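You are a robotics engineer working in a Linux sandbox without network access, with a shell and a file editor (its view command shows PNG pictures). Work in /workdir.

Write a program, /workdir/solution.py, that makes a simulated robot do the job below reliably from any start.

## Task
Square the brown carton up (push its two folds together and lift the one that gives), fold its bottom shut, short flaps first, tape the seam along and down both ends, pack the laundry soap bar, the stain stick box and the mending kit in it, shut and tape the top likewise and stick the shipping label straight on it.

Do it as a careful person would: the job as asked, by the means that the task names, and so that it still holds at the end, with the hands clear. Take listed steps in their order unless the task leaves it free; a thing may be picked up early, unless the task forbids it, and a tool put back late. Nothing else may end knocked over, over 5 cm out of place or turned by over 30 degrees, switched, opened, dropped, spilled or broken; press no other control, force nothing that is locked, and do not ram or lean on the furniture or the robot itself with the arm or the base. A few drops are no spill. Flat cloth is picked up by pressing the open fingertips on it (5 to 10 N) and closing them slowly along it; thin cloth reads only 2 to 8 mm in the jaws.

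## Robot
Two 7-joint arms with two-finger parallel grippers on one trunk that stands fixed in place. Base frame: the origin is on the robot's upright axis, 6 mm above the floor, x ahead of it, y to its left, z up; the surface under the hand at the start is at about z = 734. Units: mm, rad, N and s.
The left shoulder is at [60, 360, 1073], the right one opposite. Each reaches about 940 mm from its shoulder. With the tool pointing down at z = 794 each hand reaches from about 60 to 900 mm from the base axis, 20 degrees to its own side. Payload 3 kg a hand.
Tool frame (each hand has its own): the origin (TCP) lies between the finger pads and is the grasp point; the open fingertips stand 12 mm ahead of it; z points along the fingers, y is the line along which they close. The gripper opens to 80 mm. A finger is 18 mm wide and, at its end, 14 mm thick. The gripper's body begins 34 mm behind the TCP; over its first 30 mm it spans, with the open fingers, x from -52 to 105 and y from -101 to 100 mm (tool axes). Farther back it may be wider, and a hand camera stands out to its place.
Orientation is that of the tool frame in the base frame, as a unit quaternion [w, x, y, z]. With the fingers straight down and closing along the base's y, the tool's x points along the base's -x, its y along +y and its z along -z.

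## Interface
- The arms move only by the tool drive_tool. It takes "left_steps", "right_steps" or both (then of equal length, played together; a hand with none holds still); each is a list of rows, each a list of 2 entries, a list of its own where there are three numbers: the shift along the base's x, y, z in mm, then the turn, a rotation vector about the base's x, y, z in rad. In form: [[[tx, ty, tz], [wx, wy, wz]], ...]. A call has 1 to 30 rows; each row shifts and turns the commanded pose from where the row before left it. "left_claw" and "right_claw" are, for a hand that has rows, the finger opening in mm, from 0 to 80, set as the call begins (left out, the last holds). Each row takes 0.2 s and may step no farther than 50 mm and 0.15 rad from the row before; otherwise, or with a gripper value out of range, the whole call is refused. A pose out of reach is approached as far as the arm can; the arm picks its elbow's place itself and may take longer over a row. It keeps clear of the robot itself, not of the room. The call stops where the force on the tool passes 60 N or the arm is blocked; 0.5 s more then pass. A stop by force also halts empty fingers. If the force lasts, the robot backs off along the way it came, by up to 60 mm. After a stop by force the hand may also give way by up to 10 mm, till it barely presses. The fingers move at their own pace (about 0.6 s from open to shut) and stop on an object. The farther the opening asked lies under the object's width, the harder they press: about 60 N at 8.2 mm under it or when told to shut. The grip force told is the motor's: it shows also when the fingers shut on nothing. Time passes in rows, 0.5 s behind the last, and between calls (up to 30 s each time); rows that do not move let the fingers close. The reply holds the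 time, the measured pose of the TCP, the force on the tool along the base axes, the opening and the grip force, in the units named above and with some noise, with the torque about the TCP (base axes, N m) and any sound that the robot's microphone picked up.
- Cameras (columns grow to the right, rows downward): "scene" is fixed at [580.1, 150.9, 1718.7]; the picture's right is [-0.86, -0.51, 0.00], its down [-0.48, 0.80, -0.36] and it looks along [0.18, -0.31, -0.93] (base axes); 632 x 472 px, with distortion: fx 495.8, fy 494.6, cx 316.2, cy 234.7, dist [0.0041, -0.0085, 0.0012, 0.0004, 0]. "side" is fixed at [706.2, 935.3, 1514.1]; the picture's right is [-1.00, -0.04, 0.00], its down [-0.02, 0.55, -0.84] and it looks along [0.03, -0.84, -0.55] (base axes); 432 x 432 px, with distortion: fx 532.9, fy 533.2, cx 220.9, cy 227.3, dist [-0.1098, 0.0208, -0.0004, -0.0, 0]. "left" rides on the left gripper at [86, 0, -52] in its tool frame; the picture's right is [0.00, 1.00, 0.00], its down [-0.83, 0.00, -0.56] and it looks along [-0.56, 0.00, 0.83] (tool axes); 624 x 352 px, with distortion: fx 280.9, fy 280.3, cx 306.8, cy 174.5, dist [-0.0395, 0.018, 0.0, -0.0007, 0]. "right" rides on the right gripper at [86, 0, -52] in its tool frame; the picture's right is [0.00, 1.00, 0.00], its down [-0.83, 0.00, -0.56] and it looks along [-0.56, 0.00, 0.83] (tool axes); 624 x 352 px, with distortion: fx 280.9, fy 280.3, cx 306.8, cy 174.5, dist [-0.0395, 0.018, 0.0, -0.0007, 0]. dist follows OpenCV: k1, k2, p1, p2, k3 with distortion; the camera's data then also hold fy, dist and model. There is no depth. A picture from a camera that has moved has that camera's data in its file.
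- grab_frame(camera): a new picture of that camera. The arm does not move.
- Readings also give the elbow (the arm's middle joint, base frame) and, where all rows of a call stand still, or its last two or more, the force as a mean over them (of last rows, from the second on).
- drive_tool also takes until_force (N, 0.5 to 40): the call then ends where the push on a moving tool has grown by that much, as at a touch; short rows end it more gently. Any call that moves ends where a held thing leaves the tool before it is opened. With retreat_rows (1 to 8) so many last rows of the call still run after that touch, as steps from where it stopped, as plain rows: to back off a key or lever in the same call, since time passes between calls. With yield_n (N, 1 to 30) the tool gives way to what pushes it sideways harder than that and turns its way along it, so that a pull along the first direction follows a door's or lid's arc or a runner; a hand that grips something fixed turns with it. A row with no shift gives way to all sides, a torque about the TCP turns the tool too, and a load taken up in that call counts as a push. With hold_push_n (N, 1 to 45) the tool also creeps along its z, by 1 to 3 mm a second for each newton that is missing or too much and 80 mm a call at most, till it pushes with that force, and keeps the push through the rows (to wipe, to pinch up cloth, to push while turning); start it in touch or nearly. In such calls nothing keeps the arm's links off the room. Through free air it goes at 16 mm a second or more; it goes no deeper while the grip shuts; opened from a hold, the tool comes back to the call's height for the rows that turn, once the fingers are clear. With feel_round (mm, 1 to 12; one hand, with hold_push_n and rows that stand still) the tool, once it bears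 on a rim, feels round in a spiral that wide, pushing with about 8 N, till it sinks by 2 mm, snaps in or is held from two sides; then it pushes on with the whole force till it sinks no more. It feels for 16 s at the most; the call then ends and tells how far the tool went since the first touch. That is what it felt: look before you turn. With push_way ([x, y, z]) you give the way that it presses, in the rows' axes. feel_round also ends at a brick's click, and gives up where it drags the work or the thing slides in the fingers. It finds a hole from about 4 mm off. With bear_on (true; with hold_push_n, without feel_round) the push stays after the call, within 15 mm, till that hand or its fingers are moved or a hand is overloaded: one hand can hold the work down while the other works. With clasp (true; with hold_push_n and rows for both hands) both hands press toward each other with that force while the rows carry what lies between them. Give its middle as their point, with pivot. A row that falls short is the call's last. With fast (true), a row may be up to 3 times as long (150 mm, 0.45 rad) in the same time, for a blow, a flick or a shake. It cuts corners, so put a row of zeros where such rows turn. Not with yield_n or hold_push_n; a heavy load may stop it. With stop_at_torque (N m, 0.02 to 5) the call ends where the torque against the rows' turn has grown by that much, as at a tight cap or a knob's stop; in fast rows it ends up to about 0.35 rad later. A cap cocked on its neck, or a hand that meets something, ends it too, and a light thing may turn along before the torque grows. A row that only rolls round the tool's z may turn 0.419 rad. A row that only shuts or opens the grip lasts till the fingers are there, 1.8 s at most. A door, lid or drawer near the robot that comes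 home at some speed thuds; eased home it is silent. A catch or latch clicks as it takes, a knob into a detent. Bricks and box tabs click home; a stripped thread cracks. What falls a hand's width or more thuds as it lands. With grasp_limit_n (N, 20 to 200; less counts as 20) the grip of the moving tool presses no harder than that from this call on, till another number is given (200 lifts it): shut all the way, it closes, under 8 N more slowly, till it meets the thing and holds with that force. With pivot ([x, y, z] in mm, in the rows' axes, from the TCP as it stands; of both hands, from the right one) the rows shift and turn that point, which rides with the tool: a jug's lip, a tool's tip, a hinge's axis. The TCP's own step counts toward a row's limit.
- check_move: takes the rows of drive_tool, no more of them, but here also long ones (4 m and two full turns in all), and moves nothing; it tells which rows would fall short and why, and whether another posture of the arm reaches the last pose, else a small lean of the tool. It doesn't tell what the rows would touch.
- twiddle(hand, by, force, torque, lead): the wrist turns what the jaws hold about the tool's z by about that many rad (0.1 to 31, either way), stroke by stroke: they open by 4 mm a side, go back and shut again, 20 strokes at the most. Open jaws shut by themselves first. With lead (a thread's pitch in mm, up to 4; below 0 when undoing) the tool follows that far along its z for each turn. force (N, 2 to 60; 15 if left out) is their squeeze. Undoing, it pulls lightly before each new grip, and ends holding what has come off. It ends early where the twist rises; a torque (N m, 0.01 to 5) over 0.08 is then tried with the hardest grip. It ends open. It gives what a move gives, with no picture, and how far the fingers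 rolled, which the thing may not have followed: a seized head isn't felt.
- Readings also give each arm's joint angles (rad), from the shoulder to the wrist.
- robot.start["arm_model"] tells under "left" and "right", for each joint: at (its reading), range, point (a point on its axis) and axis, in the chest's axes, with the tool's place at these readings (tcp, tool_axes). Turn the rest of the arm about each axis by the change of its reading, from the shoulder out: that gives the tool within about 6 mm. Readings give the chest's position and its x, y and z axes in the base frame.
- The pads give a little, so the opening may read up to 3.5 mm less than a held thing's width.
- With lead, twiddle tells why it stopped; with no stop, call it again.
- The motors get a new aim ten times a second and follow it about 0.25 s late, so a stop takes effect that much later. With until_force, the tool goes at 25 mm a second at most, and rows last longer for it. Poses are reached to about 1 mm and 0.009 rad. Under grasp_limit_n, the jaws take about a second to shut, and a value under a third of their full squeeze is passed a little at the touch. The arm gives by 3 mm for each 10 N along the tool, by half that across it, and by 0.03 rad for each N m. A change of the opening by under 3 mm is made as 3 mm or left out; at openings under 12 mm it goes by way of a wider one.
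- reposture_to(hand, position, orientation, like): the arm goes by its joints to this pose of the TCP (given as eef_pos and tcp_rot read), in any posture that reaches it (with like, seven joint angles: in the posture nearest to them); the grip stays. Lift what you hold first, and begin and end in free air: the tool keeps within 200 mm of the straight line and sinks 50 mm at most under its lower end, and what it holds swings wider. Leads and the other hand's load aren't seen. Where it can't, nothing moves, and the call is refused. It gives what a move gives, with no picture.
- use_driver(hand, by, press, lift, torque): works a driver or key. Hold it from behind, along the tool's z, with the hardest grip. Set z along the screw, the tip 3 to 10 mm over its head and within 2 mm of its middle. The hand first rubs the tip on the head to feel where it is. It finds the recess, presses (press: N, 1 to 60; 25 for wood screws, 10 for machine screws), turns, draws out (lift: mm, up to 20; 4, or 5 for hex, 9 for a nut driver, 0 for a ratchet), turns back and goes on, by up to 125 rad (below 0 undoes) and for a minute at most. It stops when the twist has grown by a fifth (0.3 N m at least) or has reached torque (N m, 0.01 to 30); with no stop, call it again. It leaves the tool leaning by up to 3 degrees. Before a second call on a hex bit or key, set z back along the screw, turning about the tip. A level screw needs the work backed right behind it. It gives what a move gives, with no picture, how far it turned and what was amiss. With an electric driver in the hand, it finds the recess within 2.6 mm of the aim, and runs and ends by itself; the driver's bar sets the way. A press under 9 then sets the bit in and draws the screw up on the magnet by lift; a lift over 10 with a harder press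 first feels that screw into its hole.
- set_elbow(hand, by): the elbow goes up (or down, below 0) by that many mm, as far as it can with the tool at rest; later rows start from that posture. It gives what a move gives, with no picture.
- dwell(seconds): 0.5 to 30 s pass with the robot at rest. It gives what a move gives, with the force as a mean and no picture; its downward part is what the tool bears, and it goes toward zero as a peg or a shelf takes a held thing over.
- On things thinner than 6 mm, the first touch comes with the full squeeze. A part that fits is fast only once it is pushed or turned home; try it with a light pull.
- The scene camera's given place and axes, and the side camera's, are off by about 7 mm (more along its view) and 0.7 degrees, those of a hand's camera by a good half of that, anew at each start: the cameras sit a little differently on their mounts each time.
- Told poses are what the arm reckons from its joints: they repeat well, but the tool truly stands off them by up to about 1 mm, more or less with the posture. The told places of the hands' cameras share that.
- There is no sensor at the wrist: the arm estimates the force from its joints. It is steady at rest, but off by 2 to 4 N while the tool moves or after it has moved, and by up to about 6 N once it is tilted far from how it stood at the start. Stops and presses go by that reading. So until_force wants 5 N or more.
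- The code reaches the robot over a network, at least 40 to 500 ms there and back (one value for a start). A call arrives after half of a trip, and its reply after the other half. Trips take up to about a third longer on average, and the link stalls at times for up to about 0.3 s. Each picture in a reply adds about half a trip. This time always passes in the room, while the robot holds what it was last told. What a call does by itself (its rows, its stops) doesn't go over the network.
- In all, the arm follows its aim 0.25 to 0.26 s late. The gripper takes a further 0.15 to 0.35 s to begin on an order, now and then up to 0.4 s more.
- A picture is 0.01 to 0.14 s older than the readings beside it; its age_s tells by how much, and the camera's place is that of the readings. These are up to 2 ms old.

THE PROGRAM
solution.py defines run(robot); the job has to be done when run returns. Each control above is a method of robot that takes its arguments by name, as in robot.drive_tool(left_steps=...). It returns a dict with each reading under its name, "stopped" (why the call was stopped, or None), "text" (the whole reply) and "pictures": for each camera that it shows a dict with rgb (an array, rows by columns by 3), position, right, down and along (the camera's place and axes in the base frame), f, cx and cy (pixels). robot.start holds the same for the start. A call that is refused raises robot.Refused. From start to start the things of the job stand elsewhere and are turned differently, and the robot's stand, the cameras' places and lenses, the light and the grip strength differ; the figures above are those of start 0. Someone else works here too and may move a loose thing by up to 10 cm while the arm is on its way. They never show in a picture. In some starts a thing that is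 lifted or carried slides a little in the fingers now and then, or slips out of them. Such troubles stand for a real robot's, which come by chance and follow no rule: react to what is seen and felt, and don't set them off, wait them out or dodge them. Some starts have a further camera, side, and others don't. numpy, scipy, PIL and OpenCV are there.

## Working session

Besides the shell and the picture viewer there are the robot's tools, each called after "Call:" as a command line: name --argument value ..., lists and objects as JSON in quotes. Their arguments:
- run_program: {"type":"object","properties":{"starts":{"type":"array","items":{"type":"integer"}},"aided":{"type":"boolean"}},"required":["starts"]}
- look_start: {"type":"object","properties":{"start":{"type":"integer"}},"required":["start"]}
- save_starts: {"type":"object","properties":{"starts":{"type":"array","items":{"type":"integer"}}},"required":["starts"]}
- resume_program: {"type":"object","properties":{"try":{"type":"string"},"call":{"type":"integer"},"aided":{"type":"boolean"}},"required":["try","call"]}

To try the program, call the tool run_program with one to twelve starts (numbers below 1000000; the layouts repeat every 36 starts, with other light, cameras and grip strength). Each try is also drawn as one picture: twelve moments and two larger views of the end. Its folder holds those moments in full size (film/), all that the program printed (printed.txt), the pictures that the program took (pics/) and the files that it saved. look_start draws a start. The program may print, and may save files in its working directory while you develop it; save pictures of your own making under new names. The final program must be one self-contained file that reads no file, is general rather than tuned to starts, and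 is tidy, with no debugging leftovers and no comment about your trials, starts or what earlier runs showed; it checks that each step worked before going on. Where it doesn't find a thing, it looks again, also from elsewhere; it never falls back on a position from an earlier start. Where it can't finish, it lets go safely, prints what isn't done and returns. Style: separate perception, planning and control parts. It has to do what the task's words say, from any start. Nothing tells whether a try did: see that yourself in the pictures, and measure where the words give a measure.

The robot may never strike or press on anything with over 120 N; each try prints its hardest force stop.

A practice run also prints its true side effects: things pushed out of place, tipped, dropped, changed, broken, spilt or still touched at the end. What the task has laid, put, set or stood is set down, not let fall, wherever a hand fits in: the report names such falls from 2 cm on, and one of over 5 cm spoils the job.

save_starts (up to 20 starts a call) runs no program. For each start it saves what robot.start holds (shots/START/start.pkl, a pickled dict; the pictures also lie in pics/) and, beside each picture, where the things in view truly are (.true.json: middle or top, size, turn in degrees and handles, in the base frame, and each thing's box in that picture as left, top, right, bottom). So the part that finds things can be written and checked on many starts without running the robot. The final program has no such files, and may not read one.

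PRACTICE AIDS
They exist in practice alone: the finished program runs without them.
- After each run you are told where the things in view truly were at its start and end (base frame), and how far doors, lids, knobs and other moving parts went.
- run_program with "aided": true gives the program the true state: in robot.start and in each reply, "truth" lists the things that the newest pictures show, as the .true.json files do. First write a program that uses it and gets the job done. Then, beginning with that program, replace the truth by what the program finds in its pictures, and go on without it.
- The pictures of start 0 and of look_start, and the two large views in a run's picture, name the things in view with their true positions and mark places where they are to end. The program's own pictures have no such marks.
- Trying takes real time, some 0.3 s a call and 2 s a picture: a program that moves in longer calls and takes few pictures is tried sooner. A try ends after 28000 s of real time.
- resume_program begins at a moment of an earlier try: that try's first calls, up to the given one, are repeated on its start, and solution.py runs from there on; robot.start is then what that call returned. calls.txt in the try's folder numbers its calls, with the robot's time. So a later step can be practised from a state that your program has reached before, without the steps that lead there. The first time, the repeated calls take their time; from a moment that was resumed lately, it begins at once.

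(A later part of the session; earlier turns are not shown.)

```bash
cd /workdir && grep -E "leant|struck|bump" runs/{087,093,102}_*/log.txt | grep -v '!!' | sed -E 's/ \|.*(the (left|right) [a-z ]* leant[^N]*N).*/ \1/' | cut -c1-150 | head -30; sed -n 84,160p src/25_plan.py; sed -n 401,475p src/25_plan.py; grep -n "^\[38[0-9]\]\|^\[4[0-3][0-9]\]" runs/102_start43/log.txt | grep -v PIC | cut -c1-190 | sed -n '1,8p;18,34p'
```

```text
runs/093_start26/log.txt:[132] 389s roll<run_tape  the left forearm leant on something, up to 7 N
runs/093_start26/log.txt:[133] 391s roll<run_tape  the left forearm leant on something, up to 26 N
runs/093_start55/log.txt:[138] 406s roll<run_tape  the left forearm leant on something, up to 8 N
runs/093_start55/log.txt:[139] 408s roll<run_tape  the left forearm leant on something, up to 34 N
runs/093_start55/log.txt:[140] 415s roll<run_tape  the left forearm leant on something, up to 4 N
runs/093_start59/log.txt:[597] 1302s roll<run_tape  the left forearm leant on something, up to 13 N
runs/093_start59/log.txt:[598] 1304s roll<run_tape  the left forearm leant on something, up to 17 N
runs/093_start59/log.txt:[599] 1305s roll<run_tape  the left forearm leant on something, up to 15 N
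runs/093_start59/log.txt:[600] 1306s roll<run_tape  the left forearm leant on something, up to 12 N
runs/093_start59/log.txt:[601] 1306s roll<run_tape  the left forearm leant on something, up to 12 N
runs/093_start59/log.txt:[602] 1307s roll<run_tape  the left forearm leant on something, up to 12 N
runs/093_start59/log.txt:[603] 1308s roll<run_tape  the left forearm leant on something, up to 12 N
runs/093_start59/log.txt:[604] 1309s roll<run_tape  the left forearm leant on something, up to 12 N
runs/093_start59/log.txt:[605] 1310s roll<run_tape  the left forearm leant on something, up to 12 N
runs/093_start59/log.txt:[606] 1311s roll<run_tape  the left forearm leant on something, up to 12 N
runs/093_start59/log.txt:[607] 1312s roll<run_tape  the left forearm leant on something, up to 12 N
runs/093_start59/log.txt:[608] 1313s roll<run_tape  the left forearm leant on something, up to 12 N
runs/093_start59/log.txt:[609] 1313s roll<run_tape  the left forearm leant on something, up to 12 N
runs/093_start59/log.txt:[610] 1314s roll<run_tape  the left forearm leant on something, up to 12 N
runs/093_start59/log.txt:[611] 1315s roll<run_tape  the left forearm leant on something, up to 12 N
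runs/093_start59/log.txt:[612] 1316s roll<run_tape  the left forearm leant on something, up to 12 N
runs/093_start59/log.txt:[613] 1317s roll<run_tape  the left forearm leant on something, up to 12 N
runs/093_start59/log.txt:[614] 1318s roll<run_tape  the left forearm leant on something, up to 12 N
runs/093_start59/log.txt:[615] 1319s roll<run_tape  the left forearm leant on something, up to 12 N
runs/093_start59/log.txt:[616] 1320s roll<run_tape  the left forearm leant on something, up to 12 N
runs/093_start59/log.txt:[617] 1320s roll<run_tape  the left forearm leant on something, up to 12 N
runs/093_start59/log.txt:[618] 1321s roll<run_tape  the left forearm leant on something, up to 12 N
runs/093_start59/log.txt:[619] 1322s roll<run_tape  the left forearm leant on something, up to 12 N
runs/093_start59/log.txt:[620] 1323s roll<run_tape  the left forearm leant on something, up to 12 N
runs/093_start59/log.txt:[621] 1324s roll<run_tape  the left forearm leant on something, up to 12 N
class Arm:
    """The kinematics of one arm, for many postures at once."""

    EASY = vec(.2, -.1, .1, 2.2, 0, 1, 0)

    def __init__(self, start, hand):
        model, chest = start["arm_model"][hand], Pose(start["chest position"], np.array(start["chest axes"]).T)
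        self.zero = np.array(model["at"])
        self.low, self.high = np.array(model["range"]).T
        self.points, self.axes = chest(model["point"]), np.array([chest.R @ unit(axis) for axis in model["axis"]])
        self.tool = chest @ Pose(model["tcp"], np.array(model["tool_axes"]).T)
        self.crosses = np.array([np.cross(np.eye(3), axis) for axis in self.axes])

    def forward(self, joints):
        """The tool's places and rotations, and a point on each joint's axis with that axis."""
        rotation, shift = np.tile(np.eye(3), (len(joints), 1, 1)), np.zeros((len(joints), 3))
        points, ways = np.empty((2, len(joints), 7, 3))
        for k, cross in enumerate(self.crosses):
            points[:, k], ways[:, k] = rotation @ self.points[k] + shift, rotation @ self.axes[k]
            angle = (joints[:, k] - self.zero[k])[:, None, None]
            rotation = rotation @ (np.eye(3) + np.sin(angle) * cross + (1 - np.cos(angle)) * (cross @ cross))
            shift = points[:, k] - rotation @ self.points[k]
        return rotation @ self.tool.p + shift, rotation @ self.tool.R, points, ways

    def solve(self, places, rotations, joints, rounds):
        """Postures for the poses, found from the given ones, and their slack; the last joint is left free."""
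        middle, half = (self.low + self.high) / 2, (self.high - self.low) / 2
        for left in range(rounds, -1, -1):
            tool, rotation, points, ways = self.forward(joints)
            miss = np.c_[(places - tool) / 300, rotvec(rotations @ rotation.transpose(0, 2, 1))]
            if not left:
                break
            rates = np.concatenate([np.cross(ways, tool[:, None] - points) / 300, ways], 2)
            jacobian = rates.transpose(0, 2, 1)
            ease = .4 * ((joints - middle) / half) ** 7 * (1, 1, 1, 1, 1, 1, 0) + .03 * (joints - self.EASY) * (1, 1, 1, 0, 0, 0, 0)
            ease = -ease[..., None] * (left > 4)
            step = (ease + rates @ np.linalg.solve(jacobian @ rates + 2e-3 * np.eye(6), miss[..., None] - jacobian @ ease))[..., 0]
            joints = joints + step / np.maximum(1, np.abs(step).max(1, keepdims=True) / .35)
            joints[:, :6] = np.clip(joints[:, :6], self.low[:6], self.high[:6])
        slack = np.minimum(joints - self.low - (0, 0, 0, .5, 0, 0, 0), self.high - joints)[:, :6].min(1)
        return joints, np.where(300 * np.linalg.norm(miss, axis=1) < 3, slack, -1)

    def roll_to(self, rotations, joints):
        """The postures with their last joint turned as near to the rotations as it can bring them."""
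        _, rotation, _, ways = self.forward(joints)
        rest = Rotation.from_matrix(rotations @ rotation.transpose(0, 2, 1)).as_quat()
        return joints + np.outer(wrap(2 * np.arctan2(np.sum(rest[:, :3] * ways[:, 6], 1), rest[:, 3])), np.eye(7)[6])

    def follow(self, places, rotations):
        """Postures along each of several ways, and the least slack to a joint's limit on each."""
        postures, slack = self._follow_from(self.EASY, places, rotations)
        for twist in (1.5, -1.5):
            tight = np.flatnonzero(slack < .15)
            if len(tight):
                others, gained = self._follow_from(self.EASY + twist * np.eye(7)[4], places[tight], rotations[tight])
                better = gained > slack[tight] + .1
                postures[tight[better]], slack[tight[better]] = others[better], gained[better]
        return postures, slack

    def _follow_from(self, seed, places, rotations):
        joints, postures, slacks = np.tile(seed, (len(places), 1)), [], []
        for k in range(places.shape[1]):
            joints, slack = self.solve(places[:, k], rotations[:, k], self.roll_to(rotations[:, k], joints), 14 if k else 30)
            postures.append(joints)
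            slacks.append(slack)
        postures = np.stack(postures, 1)
        roll = postures[:, :, 6]
        off_middle = (roll.min(1) + roll.max(1) - self.low[6] - self.high[6]) / 2
        roll += (wrap(off_middle) - off_middle)[:, None]
        return postures, np.min(slacks + [roll.min(1) - self.low[6], self.high[6] - roll.max(1)], 0)

    def wrist_balls(self, joints):
        """The middles of balls, 56 mm in radius, that fill the wrist and the forearm."""
        _, _, points, ways = self.forward(joints.reshape(-1, 7))
        wrist = [points[:, 4] + off * ways[:, 5] for off in (30, -15, -55, -90)]
        forearm = [points[:, 4] + part * (points[:, 3] - points[:, 4]) for part in (.25, .5, .75, 1)]
        return np.stack(wrist + forearm, 1).reshape(*joints.shape[:-1], -1, 3)
    def tape_stroke(self, carton, height, hold):
        way = TAPE_APPROACH + TAPE_UP[-1:] + TAPE_ALONG + TAPE_DOWN[-1:] + TAPE_LEAVE
        poses = [(carton + Z * height) @ gun_at(*station) @ hold for station in way]
        return Stroke("right", poses, 22, carried(GUN_BALLS, hold.inverse()))

    def gun_grip(self):
        """How the gun is held; the plan's option is the hand's pose in the gun's frame."""
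        gun = self.scene.poses[GUN]
        holds = {holding_gun(back, lean): abs(lean - 15) / 10 for back, lean in ((0, 0), (0, 8), (0, 15), (22, 22), (26, 32))}
        return self.choose(holds, lambda hold: [Stroke("right", [gun @ hold + Z * up for up in (90, 0, 150)], 56)],
                           self.scene.obstacles(GUN), holds.get)

    def gun_flipping(self):
        """How and where a gun that lies plate up is turned over."""
        gun = self.scene.poses[GUN]
        places = [flat(x, y, self.scene.table, rad(yaw)) for x in range(540, 721, 45) for y in range(-640, -399, 40) for yaw in (-40, 0, 40)]

        def strokes_of(option):
            ways = gun_flip(gun, *option)
            return [Stroke(None, option[:1], load=GUN_BALLS), Stroke("right", ways[0][::2] + ways[1][::3], 56)]

        def cost_of(option):
            return abs(option[0].yaw) + abs(option[2]) / 30 + shortfall(-self.scene.overhang(option[0], (310, 130)), 40)

        options = [(place, facing, lean) for place in places for facing in (1, -1) for lean in (0, 25, -25) if (facing, lean) != (1, -25)]
        return self.choose(options, strokes_of, self.scene.obstacles(GUN), cost_of, room=50)

    def gun_aside(self, strokes):
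        """Where the gun can lie, within reach, without hindering the strokes."""
        gun, hold = self.scene.poses[GUN], self.gun_grip_apart()[0]
        places = [flat(*gun.p + (x, y, 0), yaw) for x in range(-100, 41, 20) for y in range(-260, -19, 20) for yaw in (0, gun.yaw)]

        def cost_of(place):
            return (np.linalg.norm(place.p - gun.p) / 200 + shortfall(self.room_left_by(GUN, place, strokes) - 10, 25)
                    + shortfall(-self.scene.overhang(place, (180, 120)), 20))

        return self.choose(places, lambda place: [Stroke("right", [place @ hold], 56, carried(GUN_BALLS, hold.inverse()))],
                           self.scene.obstacles(GUN), cost_of)

    def taping_place(self, height):
        """Where the carton stands, seam toward the robot, to have its long flaps shut and taped."""
        hold, grip = self.gun_grip_apart()

        def beside_gun(pose):
            strokes = [self._footprint(pose), Stroke("left", [pose @ straddling(height + 80), pose @ steadying("left", height)])]
            strokes += [Stroke(hand, [pose @ on_long_flap(hand, height, angle) for angle in (-20, 95)], 60) for hand in HANDS]
            if height == OPEN_HEIGHT:
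                return strokes + self._tumble_strokes(pose, flat(*pose.p, 0), self.STANDING, 1, self.FLIP_CONTACTS[0], -65)[1:]
            return strokes + [Stroke("left", [(pose + Z * height) @ step for step in laying(0)[::6]], 0)]

        def cost_of(pose):
            room = min(self._room_beside(pose, height + 50, grip), self.room_left_by(GUN, self.scene.poses[GUN], beside_gun(pose)))
            left_arm_off_seam = unit(pose.local(self.arms["left"].points[1])[:2])[1]
            return self._place_cost(pose, self.STANDING) + shortfall(room, 20) + shortfall(left_arm_off_seam - .1, .4)

        def best(places):
            places = [pose + X * max(over - 18, 0) for pose in places if (over := self.scene.overhang(pose, self.STANDING)) < 48]
            return self.choose(places, lambda pose: [self.tape_stroke(pose, height, hold)] + beside_gun(pose),
                               self.scene.obstacles(CARTON, GUN), cost_of)

        plan = best(self._places(range(-30, 21, 10), (150, 210))) or best(self._places(range(-25, 16, 5), (150, 210), 15))
        return plan and best([plan.option @ flat(x, y, 0, rad(yaw)) for x, y, yaw in block((0, -10, 10), (0, -15, 15), (0, -5, 5))])

    def gun_grip_apart(self):
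        carton = self.scene.poses.pop(CARTON)
        plan = self.gun_grip()
        self.scene.poses[CARTON] = carton
        if plan is None:
            raise Failure("the tape gun is out of reach")
        return plan.option, plan.strokes[0]

    def _room_beside(self, carton, height, stroke):
        box = Box(carton, (-HALF_LONG, -HALF_WIDE, 0), (HALF_LONG, HALF_WIDE, height))
        return self._hand_room(stroke, *stacked([stroke.poses]), [box]).min()

458:[382] 919s _cross<travel  |l 476,-305,945 F1,-1,0 g80.0 q1.1,0.9,-0.1,1.1,-0.1,1.1,1.3 |r 380,-599,1064 F-1,-1,0 g80.0 q-0.2,-0.5,-0.4,2.5,-0.2,1.1,-0.5
459:[383] 921s travel<hold_flaps_shut  |l 474,-305,945 F1,-1,0 g80.0 q1.1,0.9,-0.1,1.1,-0.1,1.1,1.3 |r 380,-599,1064 F-1,-0,0 g80.0 q-0.2,-0.5,-0.4,2.5,-0.2,1.1,-0.5
460:[384] 924s hold_flaps_shut<tape  |l 474,-306,866 F-0,1,7 g79.2 q1.1,1.0,-0.1,1.1,-0.1,1.0,1.3
461:[385] 926s hold_flaps_shut<tape  |l 474,-307,852 F-4,4,20 g78.4 q1.1,1.0,-0.1,1.1,-0.1,1.0,1.3
462:[386] 930s _cross<travel  |r 569,-618,854 F-1,-1,-0 g56.2 q-0.1,0.4,-0.4,2.2,0.8,0.4,-1.2
463:[387] 931s travel<grip_gun  |r 569,-618,854 F-1,-1,-0 g56.2 q-0.1,0.4,-0.4,2.2,0.8,0.4,-1.2
467:[389] 934s grip_gun<tape  |r 570,-617,763 F-2,-0,-0 g56.2 q-0.2,0.6,-0.2,2.1,1.0,0.3,-1.4
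479:[400] 962s jaws<set_down  |r 569,-616,763 F-1,0,-0 g56.2 q-0.2,0.6,-0.2,2.1,1.0,0.3,-1.4
495:[414] 994s _cross<travel  |l 475,-305,947 F1,-2,-1 g80.0 q0.8,0.9,0.4,1.1,-0.6,1.2,1.5 |r 379,-599,1065 F-1,0,-1 g80.0 q-0.5,-0.5,-0.1,2.5,-0.1,1.0,-0.6
496:[415] 995s travel<hold_flaps_shut  |l 475,-305,947 F1,-2,-1 g80.0 q0.8,0.9,0.4,1.1,-0.6,1.2,1.5 |r 380,-598,1064 F-1,-0,-1 g80.0 q-0.5,-0.5,-0.1,2.5,-0.1,1.0,-0.6
497:[416] 996s travel<hold_flaps_shut  |l 475,-305,947 F2,-2,-1 g80.0 q0.8,0.9,0.4,1.1,-0.6,1.2,1.5 |r 380,-600,1065 F-1,-1,-1 g80.0 q-0.5,-0.5,-0.1,2.5,-0.1,1.0,-0.6
498:[417] 999s hold_flaps_shut<tape  |l 475,-306,867 F-1,-0,8 g79.2 q0.8,1.0,0.4,1.1,-0.6,1.1,1.5
499:[418] 1001s hold_flaps_shut<tape  |l 476,-306,852 F-2,1,17 g78.4 q0.8,1.0,0.4,1.1,-0.6,1.0,1.5
500:[419] 1004s _cross<travel  |r 568,-617,854 F-1,-0,0 g56.2 q-0.3,0.4,-0.1,2.3,0.6,0.3,-1.1
501:[420] 1006s travel<grip_gun  |r 568,-618,854 F-0,-0,0 g56.2 q-0.3,0.4,-0.1,2.3,0.6,0.3,-1.1
505:[422] 1008s grip_gun<tape  |r 568,-617,764 F0,0,1 g56.2 q-0.4,0.6,0.0,2.2,0.8,0.2,-1.2
506:[423] 1010s jaws<grip_gun  |r 567,-616,765 F-2,1,4 g21.8/40.0 q-0.4,0.6,0.0,2.2,0.8,0.2,-1.2
507:[424] 1012s run_tape<tape  |r 568,-617,854 F-1,-0,-5 g21.8/39.7 q-0.3,0.4,-0.1,2.3,0.6,0.3,-1.1
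508:[425] 1019s _cross<travel  |r 710,-475,979 F-0,1,-7 g21.8/40.5 q-0.4,1.0,-0.0,1.1,1.0,2.0,0.9
509:[426] 1020s travel<run_tape  |r 710,-475,977 F-0,1,-6 g21.8/40.3 q-0.4,1.0,-0.0,1.1,1.0,2.0,0.9
510:[427] 1024s roll<run_tape  |r 740,-256,985 F0,0,-7 g21.8/40.2 q-0.2,0.8,0.0,1.4,1.2,1.7,0.9
511:[428] 1026s roll<roll_on_end  |r 727,-258,985 F2,2,-7 g21.8/40.6 q-0.2,0.8,0.0,1.4,1.2,1.7,0.9
512:[429] 1027s roll<roll_on_end  |r 727,-258,985 F3,2,-7 g21.8/39.9 q-0.2,0.8,0.0,1.4,1.2,1.7,0.9
513:[430] 1028s roll<roll_on_end  |r 728,-258,986 F4,2,-7 g21.8/39.8 q-0.2,0.8,0.0,1.4,1.2,1.7,0.9 heard: rip
514:[431] 1031s roll<roll_on_end  |r 728,-258,1020 F5,2,-6 g22.2/39.6 q-0.2,0.7,0.0,1.4,1.2,1.7,1.0 heard: rip
```

```bash
cd /workdir && grep -c leant runs/102_*/log.txt && wc -l src/*.py
```

```text
runs/102_start37/log.txt:0
runs/102_start43/log.txt:2
runs/102_start52/log.txt:0
runs/102_start62/log.txt:1
runs/102_start63/log.txt:0
runs/102_start64/log.txt:0
runs/102_start65/log.txt:0
runs/102_start66/log.txt:0
runs/102_start67/log.txt:0
runs/102_start68/log.txt:0
runs/102_start69/log.txt:0
runs/102_start70/log.txt:0
   119 src/00_head.py
   571 src/10_vision.py
   228 src/20_poses.py
   646 src/25_plan.py
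   381 src/30_control.py
   603 src/40_job.py
  2548 total
```

```bash
cd /workdir && grep -n leant runs/102_*/log.txt | cut -c1-260 | head -30; grep -n "^def \|^class \|^    def " src/25_plan.py src/30_control.py | head -120
```

```text
runs/102_start43/log.txt:472:[394] 948s roll<run_tape  |r 758,-387,977 F-0,1,-7 g21.8/40.0 q-0.2,1.0,-0.2,1.0,1.3,2.0,1.0 the right upper arm leant on something, up to 41 N stopped in row 9 (left hand): the force on the tool passed its limit at 148 N (the read
runs/102_start43/log.txt:474:[395] 954s _cross<travel  |r 569,-617,987 F-1,0,-4 g21.8/40.1 q0.1,0.1,-0.5,2.3,0.3,0.6,-0.8 the right upper arm leant on something, up to 15 N
runs/102_start62/log.txt:151:[120] 358s roll<run_tape  |r 521,-20,1122 F3,-1,9 g22.0/39.0 q0.2,-0.2,0.3,2.4,2.0,0.8,0.3 the left forearm leant on something, up to 12 N heard: rip, rip, rip, rip
src/25_plan.py:23:def finger_balls(gap):
src/25_plan.py:28:def carried(balls, pose):
src/25_plan.py:32:def edge_balls(size, bottom):
src/25_plan.py:40:class Box(namedtuple("Box", "pose low high rounding", defaults=(0,))):
src/25_plan.py:41:    def distance(self, points):
src/25_plan.py:50:class Scene:
src/25_plan.py:53:    def __init__(self):
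src/25_plan.py:62:    def set_carton(self, pose, size):
src/25_plan.py:66:    def obstacles(self, *without):
src/25_plan.py:73:    def in_the_open(self, point):
src/25_plan.py:78:    def overhang(self, pose, size):
src/25_plan.py:84:class Arm:
src/25_plan.py:89:    def __init__(self, start, hand):
src/25_plan.py:97:    def forward(self, joints):
src/25_plan.py:108:    def solve(self, places, rotations, joints, rounds):
src/25_plan.py:126:    def roll_to(self, rotations, joints):
src/25_plan.py:132:    def follow(self, places, rotations):
src/25_plan.py:143:    def _follow_from(self, seed, places, rotations):
src/25_plan.py:155:    def wrist_balls(self, joints):
src/25_plan.py:163:def stacked(ways):
src/25_plan.py:167:def slants(*leans):
src/25_plan.py:172:def shortfall(value, wanted):
src/25_plan.py:177:class Planner:
src/25_plan.py:183:    def __init__(self, start, scene):
src/25_plan.py:187:    def _room(self, centres, radii, obstacles, floor=True):
src/25_plan.py:191:    def _hand_room(self, stroke, places, rotations, obstacles, floor=True):
src/25_plan.py:202:    def _arm_cost(self, strokes, obstacles):
src/25_plan.py:212:    def choose(self, options, strokes_of, obstacles, cost_of=lambda option: 0, room=20, least=0):
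src/25_plan.py:240:    def _body_room(self, stroke, postures, obstacles):
src/25_plan.py:249:    def route(self, stroke, start, joints, obstacles):
src/25_plan.py:275:    def can_swing(self, stroke, joints, wanted, obstacles):
src/25_plan.py:280:    def viewpoint(self, hand, target, azimuths, pitch, distance, obstacles):
src/25_plan.py:287:    def table_touch(self, is_bare):
src/25_plan.py:294:    def dragging_carton(self, shift):
src/25_plan.py:302:    def _squaring_strokes(self, carton, x, slide):
src/25_plan.py:308:    def squaring(self, shifts, without=()):
src/25_plan.py:329:    def making_room(self):
src/25_plan.py:339:    def room_left_by(self, name, pose, strokes):
src/25_plan.py:344:    def _places(self, yaws, reach=(120, 150), pitch=30):
src/25_plan.py:350:    def _place_cost(self, pose, size):
src/25_plan.py:354:    def _footprint(self, *poses):
src/25_plan.py:357:    def _distance(self, hand, point):
src/25_plan.py:360:    def short_flap_facing(self, hand, pose):
src/25_plan.py:364:    def _short_flap_strokes(self, pose, height):
src/25_plan.py:368:    def _tumble_strokes(self, start, goal, size, way, contact, roll):
src/25_plan.py:378:    def standing_up(self):
src/25_plan.py:392:    def flipping(self, half, way=None):
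src/25_plan.py:401:    def tape_stroke(self, carton, height, hold):
src/25_plan.py:406:    def gun_grip(self):
src/25_plan.py:413:    def gun_flipping(self):
src/25_plan.py:428:    def gun_aside(self, strokes):
src/25_plan.py:440:    def taping_place(self, height):
src/25_plan.py:464:    def gun_grip_apart(self):
src/25_plan.py:472:    def _room_beside(self, carton, height, stroke):
src/25_plan.py:476:    def packing_place(self):
src/25_plan.py:495:    def turning(self, goal, height):
src/25_plan.py:525:    def _grip_stroke(self, hand, name, pose, end, lean, play):
src/25_plan.py:530:    def good_grip(self, hand, name):
src/25_plan.py:534:    def toppling(self, name):
src/25_plan.py:551:    def dragging_free(self, packer, name):
src/25_plan.py:556:    def dragging_gun(self):
src/25_plan.py:564:    def dragging_aside(self, name, strokes):
src/25_plan.py:569:    def _dragging(self, name, variants, strokes_there, cost_there):
src/25_plan.py:621:    def label_spot(self):
src/25_plan.py:624:    def labelling(self):
src/25_plan.py:632:    def steadying_beside(self, obstacles):
src/25_plan.py:639:    def smoothing(self, label):
src/30_control.py:7:class Stopped(Failure):
src/30_control.py:11:class FellShort(Failure):
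src/30_control.py:15:class Missing(Failure):
src/30_control.py:19:class Slipped(Failure):
src/30_control.py:23:def along(way, part):
src/30_control.py:29:def rows_between(start, goal, step, twist):
src/30_control.py:33:class Arms:
src/30_control.py:38:    def __init__(self, robot, planner):
src/30_control.py:44:    def pose(self, hand):
src/30_control.py:48:    def force(self, hand):
src/30_control.py:51:    def joints(self, hand):
src/30_control.py:54:    def gap(self, hand):
src/30_control.py:57:    def squeeze(self, hand):
src/30_control.py:65:    def holds(self, hand):
src/30_control.py:68:    def idle(self):
src/30_control.py:73:    def sounds(self):
src/30_control.py:78:    def _note(self, reading):
src/30_control.py:82:    def _on_aim(self, hand):
src/30_control.py:85:    def move(self, ways, step=45., twist=.14, rest=0, jaws=None, **options):
src/30_control.py:119:    def go(self, hand, *poses, **options):
src/30_control.py:122:    def shift(self, hands, by, **options):
src/30_control.py:125:    def jaws(self, hand, gap, limit=200):
src/30_control.py:128:    def _exact_gap(self, hand):
src/30_control.py:137:    def open_in_step(self, hand, wide):
src/30_control.py:145:    def grip_lightly(self, hand, width):
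src/30_control.py:155:    def raise_elbow(self, hand):
src/30_control.py:161:    def wait(self, seconds):
src/30_control.py:165:    def press(self, hand, force, reach):
src/30_control.py:174:    def _reposture(self, hand, pose, joints):
src/30_control.py:180:    def obstacles(self, moving, without=()):
src/30_control.py:185:    def _cross(self, strokes, without, twist, jaws):
src/30_control.py:197:    def travel(self, *strokes, above=0., without=(), twist=.14, open_jaws=True):
src/30_control.py:217:    def set_down(self, stroke, name):
src/30_control.py:225:    def parking(self, hand):
src/30_control.py:228:    def park(self):
src/30_control.py:232:class Eyes:
src/30_control.py:235:    def __init__(self, robot, arms):
src/30_control.py:241:    def snap(self, hand):
src/30_control.py:248:    def look(self, target, azimuths, pitch, distance):
src/30_control.py:257:    def survey(self):
src/30_control.py:276:    def _take_stock(self, views, height_doubt):
src/30_control.py:288:    def _touch_table(self, views):
src/30_control.py:301:    def _new_doubt(self, pose, view):
src/30_control.py:307:    def update(self, views, *names):
src/30_control.py:323:    def _place(self, name, pose):
src/30_control.py:328:    def lies_between_fingers(self, hand, name, pose):
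src/30_control.py:333:    def hangs_well(self, hand, name, pose):
src/30_control.py:337:    def seek(self, name):
src/30_control.py:356:    def round_carton(self, height):
src/30_control.py:360:    def measure_standing(self, height, long_flaps=(), short_flaps=()):
src/30_control.py:371:    def laid_label(self):
src/30_control.py:374:    def taped(self, height):
```

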